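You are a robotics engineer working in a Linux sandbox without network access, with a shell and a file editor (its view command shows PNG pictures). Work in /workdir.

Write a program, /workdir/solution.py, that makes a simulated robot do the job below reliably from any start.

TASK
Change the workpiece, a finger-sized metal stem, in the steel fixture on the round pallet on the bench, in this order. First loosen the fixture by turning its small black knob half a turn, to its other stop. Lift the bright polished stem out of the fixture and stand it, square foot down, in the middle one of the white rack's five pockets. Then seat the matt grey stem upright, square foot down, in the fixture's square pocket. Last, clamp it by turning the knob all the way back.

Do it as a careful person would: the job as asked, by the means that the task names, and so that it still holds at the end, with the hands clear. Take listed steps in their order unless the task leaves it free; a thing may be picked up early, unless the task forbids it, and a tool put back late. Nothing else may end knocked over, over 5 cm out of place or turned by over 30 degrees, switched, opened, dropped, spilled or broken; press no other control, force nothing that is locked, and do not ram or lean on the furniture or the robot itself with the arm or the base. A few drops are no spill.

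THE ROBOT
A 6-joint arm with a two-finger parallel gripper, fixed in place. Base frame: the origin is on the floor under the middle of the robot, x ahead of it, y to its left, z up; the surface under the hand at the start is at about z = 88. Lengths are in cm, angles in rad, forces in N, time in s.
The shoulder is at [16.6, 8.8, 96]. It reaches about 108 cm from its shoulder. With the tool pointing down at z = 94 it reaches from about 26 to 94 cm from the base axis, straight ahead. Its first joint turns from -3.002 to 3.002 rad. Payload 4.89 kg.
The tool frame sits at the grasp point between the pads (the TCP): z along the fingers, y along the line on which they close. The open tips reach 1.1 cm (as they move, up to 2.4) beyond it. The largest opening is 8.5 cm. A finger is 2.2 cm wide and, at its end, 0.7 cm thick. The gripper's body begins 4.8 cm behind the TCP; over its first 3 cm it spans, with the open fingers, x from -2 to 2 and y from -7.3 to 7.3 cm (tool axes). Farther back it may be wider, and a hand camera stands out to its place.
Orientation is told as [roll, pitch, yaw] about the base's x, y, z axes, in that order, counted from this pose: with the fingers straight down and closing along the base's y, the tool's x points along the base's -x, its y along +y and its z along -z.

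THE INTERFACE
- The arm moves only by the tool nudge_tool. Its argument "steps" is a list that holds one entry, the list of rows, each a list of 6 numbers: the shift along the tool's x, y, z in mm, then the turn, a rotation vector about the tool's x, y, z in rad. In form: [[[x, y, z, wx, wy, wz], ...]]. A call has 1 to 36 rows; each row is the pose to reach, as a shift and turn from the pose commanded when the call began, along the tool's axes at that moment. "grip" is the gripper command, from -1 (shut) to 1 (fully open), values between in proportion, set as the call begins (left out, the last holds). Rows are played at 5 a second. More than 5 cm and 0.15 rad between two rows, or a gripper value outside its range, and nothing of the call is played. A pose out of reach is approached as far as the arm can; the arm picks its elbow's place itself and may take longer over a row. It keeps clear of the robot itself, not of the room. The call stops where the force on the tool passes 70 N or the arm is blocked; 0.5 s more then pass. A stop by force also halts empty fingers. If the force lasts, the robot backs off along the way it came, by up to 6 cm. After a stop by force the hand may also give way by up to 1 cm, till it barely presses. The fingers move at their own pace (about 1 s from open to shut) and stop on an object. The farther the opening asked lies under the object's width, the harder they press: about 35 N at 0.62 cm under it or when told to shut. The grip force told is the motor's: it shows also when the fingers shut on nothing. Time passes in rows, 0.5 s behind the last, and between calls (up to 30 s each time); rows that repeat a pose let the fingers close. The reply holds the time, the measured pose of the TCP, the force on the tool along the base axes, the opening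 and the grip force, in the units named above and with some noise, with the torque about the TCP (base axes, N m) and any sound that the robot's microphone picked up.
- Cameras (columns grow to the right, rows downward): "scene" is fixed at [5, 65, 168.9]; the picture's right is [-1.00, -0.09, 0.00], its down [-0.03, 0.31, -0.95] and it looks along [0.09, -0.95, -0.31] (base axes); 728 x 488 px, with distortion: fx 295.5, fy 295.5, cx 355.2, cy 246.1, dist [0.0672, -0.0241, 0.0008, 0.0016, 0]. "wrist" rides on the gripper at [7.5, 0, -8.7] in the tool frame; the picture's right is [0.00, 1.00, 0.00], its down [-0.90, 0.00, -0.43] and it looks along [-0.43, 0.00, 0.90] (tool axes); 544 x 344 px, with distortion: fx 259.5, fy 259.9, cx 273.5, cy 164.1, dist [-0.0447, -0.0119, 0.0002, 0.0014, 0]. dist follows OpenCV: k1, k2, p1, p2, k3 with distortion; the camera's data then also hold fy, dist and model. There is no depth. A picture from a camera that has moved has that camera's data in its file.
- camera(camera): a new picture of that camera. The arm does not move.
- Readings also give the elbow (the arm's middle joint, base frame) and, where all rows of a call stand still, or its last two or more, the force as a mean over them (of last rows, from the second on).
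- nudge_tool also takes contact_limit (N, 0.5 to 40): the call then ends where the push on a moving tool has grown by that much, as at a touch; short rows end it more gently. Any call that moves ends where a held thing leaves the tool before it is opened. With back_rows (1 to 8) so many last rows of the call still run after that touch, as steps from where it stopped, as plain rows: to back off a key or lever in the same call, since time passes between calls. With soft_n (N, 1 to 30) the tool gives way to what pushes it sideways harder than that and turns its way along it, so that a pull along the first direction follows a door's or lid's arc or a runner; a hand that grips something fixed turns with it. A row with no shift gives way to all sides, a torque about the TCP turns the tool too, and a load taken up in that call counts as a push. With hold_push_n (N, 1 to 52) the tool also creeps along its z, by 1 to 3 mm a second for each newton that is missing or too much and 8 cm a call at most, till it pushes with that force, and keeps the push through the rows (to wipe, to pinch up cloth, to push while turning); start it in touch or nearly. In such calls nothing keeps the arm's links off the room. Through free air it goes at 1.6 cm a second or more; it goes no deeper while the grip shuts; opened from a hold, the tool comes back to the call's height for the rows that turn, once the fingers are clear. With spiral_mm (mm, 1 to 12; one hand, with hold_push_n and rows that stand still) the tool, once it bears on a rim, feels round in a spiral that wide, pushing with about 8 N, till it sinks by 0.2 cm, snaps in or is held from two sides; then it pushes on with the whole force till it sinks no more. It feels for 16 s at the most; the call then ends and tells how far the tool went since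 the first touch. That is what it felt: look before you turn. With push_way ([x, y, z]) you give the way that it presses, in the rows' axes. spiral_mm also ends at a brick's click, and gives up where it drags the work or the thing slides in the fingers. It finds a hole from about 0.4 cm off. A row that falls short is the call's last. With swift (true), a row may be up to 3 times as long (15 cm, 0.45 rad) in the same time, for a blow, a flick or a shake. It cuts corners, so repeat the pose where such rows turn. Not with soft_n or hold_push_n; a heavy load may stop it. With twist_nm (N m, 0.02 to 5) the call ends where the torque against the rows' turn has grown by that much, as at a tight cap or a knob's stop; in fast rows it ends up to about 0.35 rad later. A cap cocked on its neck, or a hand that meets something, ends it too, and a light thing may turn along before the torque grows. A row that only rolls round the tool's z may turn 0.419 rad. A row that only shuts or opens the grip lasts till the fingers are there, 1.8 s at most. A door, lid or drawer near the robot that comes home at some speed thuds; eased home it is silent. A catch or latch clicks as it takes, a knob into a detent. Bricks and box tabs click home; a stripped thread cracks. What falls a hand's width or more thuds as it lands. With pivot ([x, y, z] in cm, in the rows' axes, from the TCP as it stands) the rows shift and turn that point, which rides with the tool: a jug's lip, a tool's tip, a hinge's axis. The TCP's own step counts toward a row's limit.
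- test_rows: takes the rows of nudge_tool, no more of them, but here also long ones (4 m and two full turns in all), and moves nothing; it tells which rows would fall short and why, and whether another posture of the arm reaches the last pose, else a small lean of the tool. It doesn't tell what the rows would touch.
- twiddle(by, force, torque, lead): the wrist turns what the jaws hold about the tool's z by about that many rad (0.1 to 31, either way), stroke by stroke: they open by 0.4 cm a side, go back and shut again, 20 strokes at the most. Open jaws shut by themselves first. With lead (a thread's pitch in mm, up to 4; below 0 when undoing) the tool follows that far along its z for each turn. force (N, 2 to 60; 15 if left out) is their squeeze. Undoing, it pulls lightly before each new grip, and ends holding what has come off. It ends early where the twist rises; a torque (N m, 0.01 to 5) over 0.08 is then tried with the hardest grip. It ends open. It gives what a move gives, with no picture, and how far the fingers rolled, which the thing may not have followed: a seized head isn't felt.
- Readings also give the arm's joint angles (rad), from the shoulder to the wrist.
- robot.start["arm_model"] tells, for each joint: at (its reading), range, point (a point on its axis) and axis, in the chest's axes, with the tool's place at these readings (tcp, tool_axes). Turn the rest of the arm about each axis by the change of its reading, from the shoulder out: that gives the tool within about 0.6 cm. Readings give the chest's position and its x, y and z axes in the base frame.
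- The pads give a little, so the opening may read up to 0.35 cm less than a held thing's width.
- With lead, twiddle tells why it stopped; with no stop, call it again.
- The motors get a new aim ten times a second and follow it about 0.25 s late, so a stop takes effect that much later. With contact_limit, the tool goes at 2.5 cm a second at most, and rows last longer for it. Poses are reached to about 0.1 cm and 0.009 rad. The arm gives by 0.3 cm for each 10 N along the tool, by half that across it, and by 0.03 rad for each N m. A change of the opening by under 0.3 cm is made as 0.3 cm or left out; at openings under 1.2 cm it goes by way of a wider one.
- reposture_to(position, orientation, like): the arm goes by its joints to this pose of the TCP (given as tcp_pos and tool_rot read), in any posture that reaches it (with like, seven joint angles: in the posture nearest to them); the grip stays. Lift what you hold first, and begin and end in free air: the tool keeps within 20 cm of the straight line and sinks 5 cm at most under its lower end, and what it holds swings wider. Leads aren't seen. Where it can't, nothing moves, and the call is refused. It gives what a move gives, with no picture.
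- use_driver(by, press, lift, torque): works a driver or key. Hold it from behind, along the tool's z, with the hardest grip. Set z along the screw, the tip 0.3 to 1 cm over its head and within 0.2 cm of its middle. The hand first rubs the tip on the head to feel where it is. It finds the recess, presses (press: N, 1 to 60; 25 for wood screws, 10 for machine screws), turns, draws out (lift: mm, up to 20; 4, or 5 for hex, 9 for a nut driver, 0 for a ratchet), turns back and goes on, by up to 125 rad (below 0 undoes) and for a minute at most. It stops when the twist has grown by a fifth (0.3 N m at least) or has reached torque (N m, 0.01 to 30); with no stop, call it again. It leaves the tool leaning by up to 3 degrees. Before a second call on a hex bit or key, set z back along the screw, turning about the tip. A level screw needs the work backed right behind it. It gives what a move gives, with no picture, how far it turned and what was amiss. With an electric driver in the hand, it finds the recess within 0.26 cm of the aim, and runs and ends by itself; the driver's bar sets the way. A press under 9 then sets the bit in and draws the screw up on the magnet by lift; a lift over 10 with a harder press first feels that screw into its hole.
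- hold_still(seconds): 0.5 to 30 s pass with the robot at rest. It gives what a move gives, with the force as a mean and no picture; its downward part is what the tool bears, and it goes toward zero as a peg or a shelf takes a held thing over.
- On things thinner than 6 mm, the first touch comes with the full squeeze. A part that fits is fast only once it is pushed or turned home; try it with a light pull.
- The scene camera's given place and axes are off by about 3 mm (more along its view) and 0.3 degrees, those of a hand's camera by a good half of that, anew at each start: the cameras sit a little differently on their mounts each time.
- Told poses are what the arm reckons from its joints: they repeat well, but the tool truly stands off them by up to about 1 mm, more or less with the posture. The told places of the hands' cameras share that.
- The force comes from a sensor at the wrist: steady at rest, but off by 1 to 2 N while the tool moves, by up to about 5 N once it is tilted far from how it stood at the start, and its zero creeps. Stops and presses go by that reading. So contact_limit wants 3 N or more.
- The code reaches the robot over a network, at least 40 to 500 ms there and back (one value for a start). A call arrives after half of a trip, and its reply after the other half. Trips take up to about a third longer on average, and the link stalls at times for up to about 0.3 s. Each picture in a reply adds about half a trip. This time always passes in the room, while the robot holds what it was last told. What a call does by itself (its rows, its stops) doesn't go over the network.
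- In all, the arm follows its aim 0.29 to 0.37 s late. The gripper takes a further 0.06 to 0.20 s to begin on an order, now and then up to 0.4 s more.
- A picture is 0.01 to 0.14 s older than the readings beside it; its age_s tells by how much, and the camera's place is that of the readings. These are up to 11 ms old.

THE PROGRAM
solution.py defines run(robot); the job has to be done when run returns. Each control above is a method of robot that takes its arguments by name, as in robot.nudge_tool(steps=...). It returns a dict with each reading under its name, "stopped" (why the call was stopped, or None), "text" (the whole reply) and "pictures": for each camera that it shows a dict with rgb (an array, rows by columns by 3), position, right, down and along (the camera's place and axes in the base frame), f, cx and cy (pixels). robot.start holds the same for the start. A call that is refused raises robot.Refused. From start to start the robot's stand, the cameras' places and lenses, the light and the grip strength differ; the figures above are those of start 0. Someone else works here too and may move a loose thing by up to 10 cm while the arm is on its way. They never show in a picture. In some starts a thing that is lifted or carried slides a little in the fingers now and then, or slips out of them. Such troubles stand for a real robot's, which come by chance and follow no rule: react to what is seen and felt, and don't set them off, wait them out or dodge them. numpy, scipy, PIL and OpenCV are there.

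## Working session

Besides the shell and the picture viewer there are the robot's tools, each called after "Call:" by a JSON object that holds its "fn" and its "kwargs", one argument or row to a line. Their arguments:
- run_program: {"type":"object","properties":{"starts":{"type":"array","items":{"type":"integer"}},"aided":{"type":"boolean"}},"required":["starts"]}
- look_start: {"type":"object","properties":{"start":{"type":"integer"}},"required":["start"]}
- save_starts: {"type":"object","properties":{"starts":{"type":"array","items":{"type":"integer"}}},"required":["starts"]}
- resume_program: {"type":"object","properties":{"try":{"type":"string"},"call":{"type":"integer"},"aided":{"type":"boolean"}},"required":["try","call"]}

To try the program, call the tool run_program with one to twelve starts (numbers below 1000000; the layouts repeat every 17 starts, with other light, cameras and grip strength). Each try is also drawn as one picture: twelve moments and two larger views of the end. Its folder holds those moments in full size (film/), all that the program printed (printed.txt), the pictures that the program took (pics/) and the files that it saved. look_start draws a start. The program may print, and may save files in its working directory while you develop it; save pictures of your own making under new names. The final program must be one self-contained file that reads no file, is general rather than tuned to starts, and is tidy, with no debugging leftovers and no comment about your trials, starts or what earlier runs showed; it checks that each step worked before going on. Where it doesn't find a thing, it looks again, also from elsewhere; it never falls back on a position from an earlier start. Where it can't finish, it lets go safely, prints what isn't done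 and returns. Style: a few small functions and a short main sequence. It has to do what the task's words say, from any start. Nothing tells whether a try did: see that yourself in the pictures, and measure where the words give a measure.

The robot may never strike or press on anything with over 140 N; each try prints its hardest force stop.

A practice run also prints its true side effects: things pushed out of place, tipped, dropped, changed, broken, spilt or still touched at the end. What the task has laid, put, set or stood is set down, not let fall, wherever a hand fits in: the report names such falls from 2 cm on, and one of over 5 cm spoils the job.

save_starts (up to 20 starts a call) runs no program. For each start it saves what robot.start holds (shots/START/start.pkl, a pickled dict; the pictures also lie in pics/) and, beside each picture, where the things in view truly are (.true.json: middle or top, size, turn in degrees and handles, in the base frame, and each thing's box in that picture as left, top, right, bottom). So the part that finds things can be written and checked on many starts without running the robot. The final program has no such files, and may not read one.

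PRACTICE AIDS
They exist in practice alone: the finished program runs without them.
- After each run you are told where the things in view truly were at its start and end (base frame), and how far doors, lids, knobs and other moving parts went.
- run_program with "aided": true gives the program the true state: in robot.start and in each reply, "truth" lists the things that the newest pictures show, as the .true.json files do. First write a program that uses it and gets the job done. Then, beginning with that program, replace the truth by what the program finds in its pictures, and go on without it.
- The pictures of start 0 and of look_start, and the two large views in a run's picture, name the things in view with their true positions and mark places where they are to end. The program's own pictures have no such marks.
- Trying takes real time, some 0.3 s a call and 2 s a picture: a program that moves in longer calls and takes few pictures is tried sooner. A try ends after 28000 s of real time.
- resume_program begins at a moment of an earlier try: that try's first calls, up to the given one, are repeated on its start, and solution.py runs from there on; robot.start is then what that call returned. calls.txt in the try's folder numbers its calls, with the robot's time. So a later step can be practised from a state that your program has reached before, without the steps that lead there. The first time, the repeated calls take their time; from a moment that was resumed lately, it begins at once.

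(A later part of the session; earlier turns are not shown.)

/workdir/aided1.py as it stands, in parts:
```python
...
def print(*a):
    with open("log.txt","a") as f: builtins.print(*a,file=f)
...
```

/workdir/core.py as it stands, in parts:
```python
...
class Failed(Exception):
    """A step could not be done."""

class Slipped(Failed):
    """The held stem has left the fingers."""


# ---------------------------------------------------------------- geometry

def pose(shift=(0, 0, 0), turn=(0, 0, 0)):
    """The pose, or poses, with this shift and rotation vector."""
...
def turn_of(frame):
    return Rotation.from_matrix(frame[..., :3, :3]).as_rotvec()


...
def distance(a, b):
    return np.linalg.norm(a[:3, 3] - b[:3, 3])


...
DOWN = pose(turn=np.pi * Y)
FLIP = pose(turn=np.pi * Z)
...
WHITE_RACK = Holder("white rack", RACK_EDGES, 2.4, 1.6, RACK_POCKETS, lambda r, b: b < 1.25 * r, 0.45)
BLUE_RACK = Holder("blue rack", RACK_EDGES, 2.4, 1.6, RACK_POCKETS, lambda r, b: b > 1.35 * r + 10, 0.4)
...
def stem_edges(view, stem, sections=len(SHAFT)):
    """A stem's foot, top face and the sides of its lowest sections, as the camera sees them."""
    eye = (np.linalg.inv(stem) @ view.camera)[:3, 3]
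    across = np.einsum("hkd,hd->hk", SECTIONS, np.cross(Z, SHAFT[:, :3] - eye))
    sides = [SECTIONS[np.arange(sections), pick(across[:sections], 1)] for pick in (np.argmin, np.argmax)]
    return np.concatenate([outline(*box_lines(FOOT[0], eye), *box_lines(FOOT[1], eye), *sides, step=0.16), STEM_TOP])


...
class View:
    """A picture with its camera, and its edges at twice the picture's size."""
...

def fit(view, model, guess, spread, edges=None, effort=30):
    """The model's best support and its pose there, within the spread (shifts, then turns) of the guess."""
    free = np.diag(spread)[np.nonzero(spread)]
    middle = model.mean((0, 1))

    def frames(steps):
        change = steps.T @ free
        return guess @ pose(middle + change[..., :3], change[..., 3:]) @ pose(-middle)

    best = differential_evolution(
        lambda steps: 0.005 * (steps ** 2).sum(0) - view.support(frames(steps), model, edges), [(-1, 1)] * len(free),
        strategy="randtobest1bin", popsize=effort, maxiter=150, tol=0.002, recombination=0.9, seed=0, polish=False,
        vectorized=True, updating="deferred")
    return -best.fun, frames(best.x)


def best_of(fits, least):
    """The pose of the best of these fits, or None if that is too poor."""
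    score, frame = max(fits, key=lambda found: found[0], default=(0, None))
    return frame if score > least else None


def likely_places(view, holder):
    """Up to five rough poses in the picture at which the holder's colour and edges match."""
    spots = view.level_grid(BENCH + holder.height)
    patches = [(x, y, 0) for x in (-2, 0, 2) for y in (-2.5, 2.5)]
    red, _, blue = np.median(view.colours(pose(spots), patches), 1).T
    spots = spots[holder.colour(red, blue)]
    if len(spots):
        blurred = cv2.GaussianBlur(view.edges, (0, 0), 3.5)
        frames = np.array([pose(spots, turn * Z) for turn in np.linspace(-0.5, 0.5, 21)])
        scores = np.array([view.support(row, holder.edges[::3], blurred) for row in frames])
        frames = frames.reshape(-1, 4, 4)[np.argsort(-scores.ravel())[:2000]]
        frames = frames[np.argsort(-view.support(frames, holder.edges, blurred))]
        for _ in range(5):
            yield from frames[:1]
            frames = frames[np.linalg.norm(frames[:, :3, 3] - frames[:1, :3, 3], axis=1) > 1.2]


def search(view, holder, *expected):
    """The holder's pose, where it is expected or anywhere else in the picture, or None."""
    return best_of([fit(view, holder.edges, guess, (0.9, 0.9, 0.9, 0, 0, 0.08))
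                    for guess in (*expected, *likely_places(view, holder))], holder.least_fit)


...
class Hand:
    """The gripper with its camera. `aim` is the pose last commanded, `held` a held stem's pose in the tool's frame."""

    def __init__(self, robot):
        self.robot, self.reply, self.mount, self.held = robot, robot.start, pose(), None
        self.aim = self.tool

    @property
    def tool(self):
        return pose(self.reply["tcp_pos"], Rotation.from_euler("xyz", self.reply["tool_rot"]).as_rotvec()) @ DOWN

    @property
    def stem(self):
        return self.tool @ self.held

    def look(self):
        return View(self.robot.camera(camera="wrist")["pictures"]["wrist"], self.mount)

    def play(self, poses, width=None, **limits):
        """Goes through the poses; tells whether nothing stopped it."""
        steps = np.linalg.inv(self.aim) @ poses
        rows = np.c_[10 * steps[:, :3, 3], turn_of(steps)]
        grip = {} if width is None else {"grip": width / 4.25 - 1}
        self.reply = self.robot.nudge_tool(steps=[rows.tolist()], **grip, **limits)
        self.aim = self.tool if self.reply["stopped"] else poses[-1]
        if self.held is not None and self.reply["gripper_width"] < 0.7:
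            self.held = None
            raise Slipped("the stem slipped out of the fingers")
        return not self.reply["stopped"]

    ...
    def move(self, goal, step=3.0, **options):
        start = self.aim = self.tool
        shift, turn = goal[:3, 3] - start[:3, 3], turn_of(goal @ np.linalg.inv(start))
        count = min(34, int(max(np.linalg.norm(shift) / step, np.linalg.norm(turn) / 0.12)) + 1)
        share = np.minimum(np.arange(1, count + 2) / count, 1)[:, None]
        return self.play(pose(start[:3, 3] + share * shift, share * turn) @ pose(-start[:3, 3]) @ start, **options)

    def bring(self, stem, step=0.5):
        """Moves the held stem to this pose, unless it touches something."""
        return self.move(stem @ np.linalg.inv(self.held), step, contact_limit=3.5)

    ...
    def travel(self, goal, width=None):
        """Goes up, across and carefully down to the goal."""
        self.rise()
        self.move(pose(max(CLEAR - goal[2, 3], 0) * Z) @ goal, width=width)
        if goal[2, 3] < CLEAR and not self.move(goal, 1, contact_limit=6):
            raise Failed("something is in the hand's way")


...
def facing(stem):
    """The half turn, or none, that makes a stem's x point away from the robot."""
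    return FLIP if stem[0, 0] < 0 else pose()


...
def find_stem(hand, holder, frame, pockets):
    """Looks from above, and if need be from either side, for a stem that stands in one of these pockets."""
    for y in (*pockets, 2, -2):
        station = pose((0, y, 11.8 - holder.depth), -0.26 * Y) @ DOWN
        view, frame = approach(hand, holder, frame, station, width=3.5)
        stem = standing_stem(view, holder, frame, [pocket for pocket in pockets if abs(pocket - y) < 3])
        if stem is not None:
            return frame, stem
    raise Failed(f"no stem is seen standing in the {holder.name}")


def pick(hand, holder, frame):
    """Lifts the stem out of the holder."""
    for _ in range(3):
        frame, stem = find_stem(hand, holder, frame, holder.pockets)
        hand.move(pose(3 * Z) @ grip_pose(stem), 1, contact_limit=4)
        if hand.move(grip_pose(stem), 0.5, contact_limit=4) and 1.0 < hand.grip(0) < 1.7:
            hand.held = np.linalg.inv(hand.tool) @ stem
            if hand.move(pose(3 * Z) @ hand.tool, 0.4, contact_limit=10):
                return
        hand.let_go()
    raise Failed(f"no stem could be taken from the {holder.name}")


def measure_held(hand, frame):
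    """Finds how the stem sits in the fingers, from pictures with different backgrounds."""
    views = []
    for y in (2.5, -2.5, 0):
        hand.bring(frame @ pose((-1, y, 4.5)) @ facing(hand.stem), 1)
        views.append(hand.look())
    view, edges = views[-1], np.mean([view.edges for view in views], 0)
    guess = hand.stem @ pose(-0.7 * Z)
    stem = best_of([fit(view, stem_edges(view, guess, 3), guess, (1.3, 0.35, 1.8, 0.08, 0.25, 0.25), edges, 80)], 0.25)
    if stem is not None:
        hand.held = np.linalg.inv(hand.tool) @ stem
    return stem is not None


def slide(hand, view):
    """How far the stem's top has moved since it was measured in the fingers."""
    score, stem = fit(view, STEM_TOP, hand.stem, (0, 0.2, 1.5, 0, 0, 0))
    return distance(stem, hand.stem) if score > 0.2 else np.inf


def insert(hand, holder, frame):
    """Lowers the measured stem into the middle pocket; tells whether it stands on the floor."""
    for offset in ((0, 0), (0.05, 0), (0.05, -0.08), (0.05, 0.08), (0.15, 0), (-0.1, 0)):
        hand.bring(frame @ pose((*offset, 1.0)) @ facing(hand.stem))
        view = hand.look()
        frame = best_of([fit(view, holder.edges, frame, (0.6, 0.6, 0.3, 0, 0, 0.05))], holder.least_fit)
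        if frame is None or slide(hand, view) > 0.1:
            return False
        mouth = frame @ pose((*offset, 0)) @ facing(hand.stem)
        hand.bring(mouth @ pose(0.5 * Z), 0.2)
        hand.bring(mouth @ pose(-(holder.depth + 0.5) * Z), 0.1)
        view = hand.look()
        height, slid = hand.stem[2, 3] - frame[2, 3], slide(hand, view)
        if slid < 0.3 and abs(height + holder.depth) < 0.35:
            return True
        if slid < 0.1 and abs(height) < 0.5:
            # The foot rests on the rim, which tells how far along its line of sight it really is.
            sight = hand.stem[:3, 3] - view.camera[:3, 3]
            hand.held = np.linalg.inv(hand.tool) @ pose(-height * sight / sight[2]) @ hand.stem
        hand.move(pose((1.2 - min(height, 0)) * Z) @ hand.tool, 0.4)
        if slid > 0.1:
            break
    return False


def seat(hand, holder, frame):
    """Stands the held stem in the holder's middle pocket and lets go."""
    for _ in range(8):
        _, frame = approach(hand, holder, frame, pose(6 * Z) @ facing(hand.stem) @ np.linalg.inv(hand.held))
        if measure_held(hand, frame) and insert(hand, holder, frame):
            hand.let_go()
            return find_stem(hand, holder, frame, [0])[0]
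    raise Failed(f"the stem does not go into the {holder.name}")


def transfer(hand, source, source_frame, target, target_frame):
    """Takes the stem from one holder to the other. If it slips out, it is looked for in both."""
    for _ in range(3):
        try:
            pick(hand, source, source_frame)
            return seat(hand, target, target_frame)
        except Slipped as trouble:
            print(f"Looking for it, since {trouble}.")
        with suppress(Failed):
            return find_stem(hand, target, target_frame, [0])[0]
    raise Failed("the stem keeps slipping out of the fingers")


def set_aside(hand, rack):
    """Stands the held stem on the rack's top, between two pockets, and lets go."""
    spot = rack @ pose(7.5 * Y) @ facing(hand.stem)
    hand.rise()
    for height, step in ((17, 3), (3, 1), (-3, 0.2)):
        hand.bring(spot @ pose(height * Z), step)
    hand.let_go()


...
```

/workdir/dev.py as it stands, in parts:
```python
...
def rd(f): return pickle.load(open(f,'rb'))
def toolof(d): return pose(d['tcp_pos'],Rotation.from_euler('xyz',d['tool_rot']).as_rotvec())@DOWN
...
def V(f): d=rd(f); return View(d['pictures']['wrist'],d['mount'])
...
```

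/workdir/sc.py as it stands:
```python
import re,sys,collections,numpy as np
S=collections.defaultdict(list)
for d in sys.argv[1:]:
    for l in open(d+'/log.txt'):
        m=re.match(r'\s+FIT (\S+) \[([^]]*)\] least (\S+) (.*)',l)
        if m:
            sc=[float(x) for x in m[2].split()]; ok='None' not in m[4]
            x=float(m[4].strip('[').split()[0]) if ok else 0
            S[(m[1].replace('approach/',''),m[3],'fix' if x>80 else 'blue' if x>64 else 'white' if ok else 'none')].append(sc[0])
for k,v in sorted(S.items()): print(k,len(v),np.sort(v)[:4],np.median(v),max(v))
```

View /workdir/tmp/a.png

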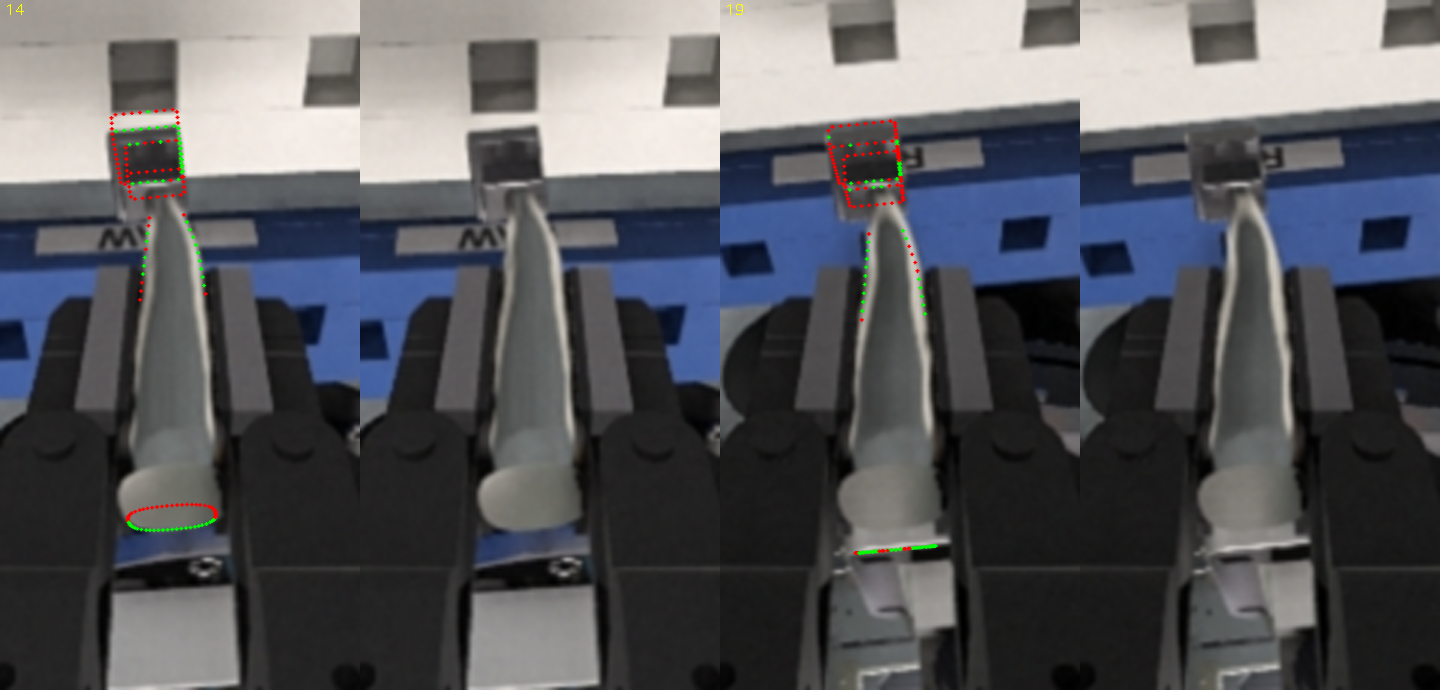

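```bash
cd /workdir; python - <<'E'
s=open('core.py').read()
s=s.replace("def fit(view, model, guess, spread, edges=None, effort=30):","def fit(view, model, guess, spread, edges=None, effort=30, seed=0):").replace("recombination=0.9, seed=0, polish","recombination=0.9, seed=seed, polish")
open('core.py','w').write(s)
E
cat > rel.py <<'E'
from dev import *
import sys,time
def cases(pattern):
    for d in sorted(glob.glob(pattern)):
        fs=sorted(glob.glob(d+'/v*.pkl')); D=[rd(f) for f in fs]; nominal=None
        for i in range(2,len(D)-1):
            if D[i]['held'] is None: nominal=None
            elif nominal is None: nominal=D[i]['held']
            if all('measure_held' in D[j]['who'] for j in (i-2,i-1,i)) and 'measure_held' not in D[i+1]['who']:
                vs=[View(D[j]['pictures']['wrist'],D[j]['mount']) for j in (i-2,i-1,i)]
                yield d[5:]+f':{i+1}',vs[-1],np.mean([v.edges for v in vs],0),toolof(D[i])@nominal
if __name__=='__main__':
  for name,v,e,T in cases(sys.argv[1]):
    g=T@pose(-0.7*Z); m=stem_edges(v,g,3); t=time.time()
    R=[fit(v,m,g,(1.3,0.35,1.8,0.08,0.25,0.25),e,40,s) for s in range(10)]
    sc=np.array([r[0] for r in R]); b=R[sc.argmax()][1]; ds=np.array([distance(r[1],b) for r in R]); rel=np.linalg.inv(T)@b
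    print(name,'flip%d'%(T[0,0]<0),f'{sc.max():.2f} good {(ds<0.15).sum()} false {sc[ds>=0.15].max(initial=0):.2f} d {ds[ds>=0.15][np.argsort(-sc[ds>=0.15])][:1]}',rel[:3,3],np.degrees(turn_of(rel)).round(0),f'{time.time()-t:.1f}s')
E
(python rel.py 'runs/016_*' > tmp/o1 & python rel.py 'runs/01[34]_*' > tmp/o2; wait); cat tmp/o1 | cut -c5-; awk '$5<7' tmp/o2 | cut -c5-; wc -l tmp/o2
```

```text
start101:14 flip1 0.45 good 10 false 0.00 d [] [0.04 0.05 0.02] [ 0. -0.  2.] 4.1s
start101:23 flip0 0.44 good 10 false 0.00 d [] [ 0.08  0.1  -0.06] [1. 0. 3.] 3.4s
start102:14 flip1 0.46 good 10 false 0.00 d [] [ 0.    0.06 -0.01] [ 1. -0.  2.] 3.0s
start102:19 flip1 0.43 good 10 false 0.00 d [] [-0.18  0.11 -0.01] [1. 2. 3.] 2.5s
start102:28 flip0 0.41 good 10 false 0.00 d [] [ 0.14  0.13 -0.08] [ 1. -0.  3.] 2.3s
start103:13 flip1 0.41 good 10 false 0.00 d [] [-0.    0.08  0.  ] [ 0. -0.  2.] 2.4s
start103:22 flip0 0.39 good 10 false 0.00 d [] [ 0.1   0.08 -0.09] [1. 0. 4.] 2.1s
start104:14 flip1 0.41 good 10 false 0.00 d [] [ 0.03  0.04 -0.02] [ 1. -0.  3.] 2.9s
start104:23 flip0 0.37 good 10 false 0.00 d [] [-0.07  0.08 -0.02] [1. 2. 4.] 2.5s
start105:14 flip1 0.43 good 10 false 0.00 d [] [ 0.03  0.1  -0.01] [ 0. -1.  2.] 2.6s
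start105:23 flip0 0.37 good 10 false 0.00 d [] [ 0.13  0.05 -0.1 ] [1. 0. 5.] 2.2s
start106:13 flip1 0.40 good 7 false 0.40 d [0.27] [ 0.21  0.08 -0.78] [ 1. -2.  2.] 2.6s
start106:20 flip1 0.40 good 10 false 0.00 d [] [ 0.19  0.12 -0.8 ] [ 1. -2.  2.] 2.7s
start106:29 flip0 0.31 good 9 false 0.30 d [0.3] [-0.1   0.05 -0.12] [1. 6. 5.] 3.6s
start107:14 flip1 0.41 good 9 false 0.33 d [0.55] [-0.15  0.06  0.13] [1. 6. 4.] 4.0s
start107:19 flip1 0.34 good 2 false 0.32 d [0.85] [-0.23  0.04  0.06] [1. 6. 5.] 3.4s
start107:24 flip1 0.41 good 9 false 0.33 d [1.21] [-0.09  0.07  0.07] [1. 7. 5.] 2.6s
start107:29 flip1 0.37 good 6 false 0.32 d [0.16] [-0.07  0.05  0.08] [1. 9. 2.] 2.9s
start107:34 flip1 0.38 good 8 false 0.32 d [0.53] [-0.15  0.04  0.07] [ 1. 11.  2.] 2.9s
start107:41 flip1 0.41 good 4 false 0.35 d [0.9] [-0.02  0.06  0.11] [ 1. 11.  2.] 3.0s
start107:46 flip1 0.39 good 7 false 0.34 d [1.72] [0.15 0.05 0.37] [ 1. 12.  3.] 3.8s
start107:53 flip1 0.39 good 10 false 0.00 d [] [0.28 0.04 0.56] [ 1. 13.  3.] 3.6s
start108:14 flip1 0.43 good 10 false 0.00 d [] [-0.02  0.02  0.06] [ 1. -0.  3.] 3.2s
start108:23 flip0 0.41 good 10 false 0.00 d [] [ 0.1  -0.02 -0.09] [ 1. -0.  4.] 3.0s
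start109:16 flip1 0.41 good 9 false 0.36 d [1.08] [0.05 0.06 0.2 ] [0. 0. 2.] 2.8s
start109:25 flip0 0.42 good 10 false 0.00 d [] [ 0.12  0.01 -0.1 ] [ 0. -0.  2.] 2.4s
start110:14 flip1 0.46 good 10 false 0.00 d [] [0.03 0.04 0.  ] [1. 0. 3.] 2.6s
start110:23 flip0 0.44 good 10 false 0.00 d [] [ 0.09  0.   -0.02] [ 0. -0.  3.] 2.2s
start111:14 flip1 0.47 good 10 false 0.00 d [] [0.04 0.08 0.05] [1. 0. 1.] 2.4s
start111:23 flip0 0.41 good 10 false 0.00 d [] [ 0.18  0.12 -0.14] [ 1. -0.  4.] 2.7s
start112:13 flip1 0.44 good 8 false 0.33 d [1.99] [ 0.04 -0.02  0.08] [ 0. -0.  2.] 2.8s
start112:22 flip0 0.39 good 10 false 0.00 d [] [ 0.15  0.05 -0.09] [1. 0. 4.] 2.2s
49 tmp/o2
```

```bash
cd /workdir; cat core.py debug.py > solution.py; cat >> solution.py <<'E'

def run(robot):
    hand=Hand(robot)
    hand.travel(pose((80,5,115),-0.3*Y)@DOWN)
    for y in (1.6,11.6):
      for z,dx in ((0,0),(1.2,0),(5.7,-1),(7.2,0),(12,0)):
        ok=[]
        for p in (-0.26,-0.2,-0.15,-0.1,-0.05,0,0.05):
            T=pose((89.04+dx,y,101+z))@pose(turn=(p+0.26)*Y)@pose(5.8*Z)@pose(turn=-0.26*Y)@DOWN
            if z==12: T[2,3]=113
            s=np.linalg.inv(hand.tool)@T
            t=robot.test_rows(steps=[[np.r_[10*s[:3,3],turn_of(s)].tolist()]])['text']
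            ok.append('-' if 'short' in t and 'No row' not in t and 'no row' not in t else '+')
            if z==0 and y==1.6 and p in (-0.26,0.05): print(t[:300])
        print(y,z,''.join(ok))
E
```

```text
(no output)
```

Call:
{"fn": "resume_program", "kwargs": {
  "try": "016_start101",
  "call": 2
}}

```text
start 101: the program ran to its end; ended at 18 s after 71 calls; force stops 0; side effects: none; picture: runs/017_start101/film.png
truly, at the start (base frame, cm): fixture knob middle [80.7, 6.6, 102.6], turned to -0.0 degrees (shut 0.0, open 180.0); bright stem middle [89.2, 6.7, 104.9], turned 90.0 degrees; finished rack third pocket top [58.5, 5.0, 88.8], turned -90.0 degrees; matt stem middle [68.4, 4.9, 92.6], turned -90.0 degrees; fixture pocket top [89.0, 6.6, 101.0], turned 90.0 degrees
truly, at the end (base frame, cm): fixture knob middle [80.7, 6.6, 102.6], turned to -0.0 degrees (shut 0.0, open 180.0); bright stem middle [89.2, 6.7, 104.9], turned 90.0 degrees; finished rack third pocket top [58.5, 5.0, 88.8], turned -90.0 degrees; matt stem middle [68.4, 4.9, 92.6], turned -90.0 degrees; fixture pocket top [89.0, 6.6, 101.0], turned 90.0 degrees; fixture jaw middle [87.2, 6.6, 101.7], slid to 0.01 (shut 0.0, open 0.5); fixture pallet middle [85.0, 7.0, 96.6], turned 90.0 degrees; raw rack middle [68.5, 5.0, 89.2], turned -90.0 degrees; finished rack middle [58.5, 5.0, 89.2], turned -90.0 degrees; steel parts dish middle [93.0, -12.5, 90.1], turned -90.0 degrees; gauge pin middle [62.0, 23.0, 91.8], turned -90.0 degrees; gauge pin middle [62.0, 27.0, 91.8], turned -90.0 degrees; oil pad tin middle [83.0, -21.5, 89.1], turned -90.0 degrees; digital scale middle [65.3, -18.0, 88.9], turned -90.0 degrees; gauge pin middle [62.0, 31.0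, 91.8], turned -90.0 degrees; pin holder middle [62.0, 29.0, 89.4], turned -90.0 degrees
truly, parts that move: fixture knob turns from 0 (shut) to 180 (open) degrees: -0 at the start, -0 to -0 on the way, -0 at the end; digital scale tare button slides from 0 (shut) to 2 (open) mm: -0 at the start, -0 to -0 on the way, -0 at the end; fixture jaw slides from 0 (shut) to 5 (open) mm: 0.1 at the start, 0.1 to 0.1 on the way, 0.1 at the end
every row is in reach
would fall short: row 1 (row 1: joint 3 at its end (1 is at the shoulder); short by 0.9 cm and 0.017 rad; no clear posture reaches the last pose from here; it does with the tool turned by [0.0, -0.262, 0.0] rad about the base axes)
1.6 0 ++++++-
1.6 1.2 ++++++-
1.6 5.7 +++++--
1.6 7.2 ++++---
1.6 12 ++++---
11.6 0 ++++++-
11.6 1.2 +++++--
11.6 5.7 ++++---
11.6 7.2 +++----
11.6 12 ++++---
```

```bash
cd /workdir; python sc.py runs/016_* | grep standing; python - <<'E'
s=open('core.py').read()
def rep(a,b):
    global s
    assert s.count(a)==1,a
    s=s.replace(a,b)
rep('''

class Slipped(Failed):
    """The held stem has left the fingers."""
''','')
rep('raise Slipped(','raise Failed(')
rep('''    """The gripper with its camera. `aim` is the pose last commanded, `held` a held stem's pose in the tool's frame."""

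    def __init__(self, robot):
        self.robot, self.reply, self.mount, self.held = robot, robot.start, pose(), None
        self.aim = self.tool
''','''    """The gripper with its camera."""

    def __init__(self, robot):
        self.robot, self.reply = robot, robot.start
        self.aim = self.tool  # the pose last commanded
        self.mount = pose()  # how the camera really sits, relative to its told place
        self.taken = self.held = None  # a stem's pose in the tool's frame: when it was gripped, and now
''')
rep('''            hand.held = np.linalg.inv(hand.tool) @ stem
            if hand.move(pose(3''','''            hand.taken = hand.held = np.linalg.inv(hand.tool) @ stem
            if hand.move(pose(3''')
a=s.index('    for y in (2.5, -2.5, 0):'); b=s.index('    if stem is not None:\n        hand.held')
s=s[:a]+'''    for x, y in ((-2.5, 2.5), (-1.7, -2.5), (-0.9, 0)):
        hand.bring(frame @ pose((x, y, 4.5)) @ facing(hand.stem), 1)
        views.append(hand.look())
    view, edges = views[-1], np.mean([view.edges for view in views], 0)
    guess = hand.stem @ pose(-0.7 * Z)
    model, spread = stem_edges(view, guess, 3), (1.3, 0.35, 1.8, 0.08, 0.3, 0.25)
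    stem = best_of([fit(view, model, guess, spread, edges, 40, seed) for seed in range(8)], 0.25)
'''+s[b:]
rep('''        if frame is None or slide(hand, view) > 0.1:
            return False
        mouth = frame @ pose((*offset, 0)) @ facing(hand.stem)
        hand.bring(mouth @ pose(0.5 * Z), 0.2)
''','''        if frame is None or slide(hand, view) > 0.1:
            return False
        mouth = frame @ pose((*offset, 0)) @ facing(hand.stem)
        hand.bring(mouth @ pose(0.5 * Z), 0.2)
        if distance(hand.stem, mouth @ pose(0.5 * Z)) > 0.3:
            return False
''')
rep('''    for _ in range(8):
        _, frame = approach''','''    for _ in range(5):
        hand.held = hand.taken
        _, frame = approach''')
a=s.index('def transfer('); b=s.index('def set_aside(')
s=s[:a]+'''def transfer(hand, source, source_frame, target, target_frame):
    """Takes the stem from one holder to the other. It is put back for a fresh grip, or looked for if it has slipped."""
    for _ in range(3):
        try:
            pick(hand, source, source_frame)
            return seat(hand, target, target_frame)
        except Failed as trouble:
            print(f"Setback: {trouble}.")
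        if hand.held is not None:
            seat(hand, source, source_frame)
        else:
            with suppress(Failed):
                return find_stem(hand, target, target_frame, [0])[0]
    raise Failed(f"the stem could not be brought from the {source.name} to the {target.name}")


'''+s[b:]
open('core.py','w').write(s)
E
python - <<'E'
from dev import *
# absent-stem scores in empty pockets seen from above
for d in sorted(glob.glob('runs/016_*'))[:12:2]:
    out=[]
    for f in sorted(glob.glob(d+'/v*.pkl')):
        r=rd(f)
        if 'find_stem' in r['who']:
            v=V(f); t=toolof(r)
            if t[0,3]>80: continue
            h=WHITE_RACK if t[0,3]<64 else BLUE_RACK
            fr=search(v,h,t@np.linalg.inv(pose((0,0,11.8-h.depth),-0.26*Y)@DOWN))
            gs=[fr@pose((0,y,-h.depth))@fl for y in (5,-5) for fl in (pose(),FLIP)]
            out.append(round(max(fit(v,stem_edges(v,g),g,(0.25,0.25,0.1,0,0,0.1),effort=15)[0] for g in gs),2))
    print(d,np.array(out))
E
```

```text
('find_stem/standing_stem', '0.23', 'fix') 11 [0.32 0.34 0.35 0.35] 0.37 0.4
('transfer/pick/find_stem/standing_stem', '0.23', 'blue') 11 [0.42 0.42 0.42 0.43] 0.43 0.47
('transfer/pick/find_stem/standing_stem', '0.23', 'fix') 12 [0.3  0.31 0.31 0.31] 0.33 0.41
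('transfer/seat/find_stem/standing_stem', '0.23', 'fix') 11 [0.33 0.35 0.35 0.36] 0.37 0.42
('transfer/seat/find_stem/standing_stem', '0.23', 'white') 11 [0.35 0.36 0.37 0.37] 0.37 0.43
runs/016_start101 [0.23 0.18]
runs/016_start103 [0.2  0.14]
runs/016_start105 [0.19 0.16]
runs/016_start107 []
runs/016_start109 [0.19 0.17]
runs/016_start111 [0.23 0.17]
```

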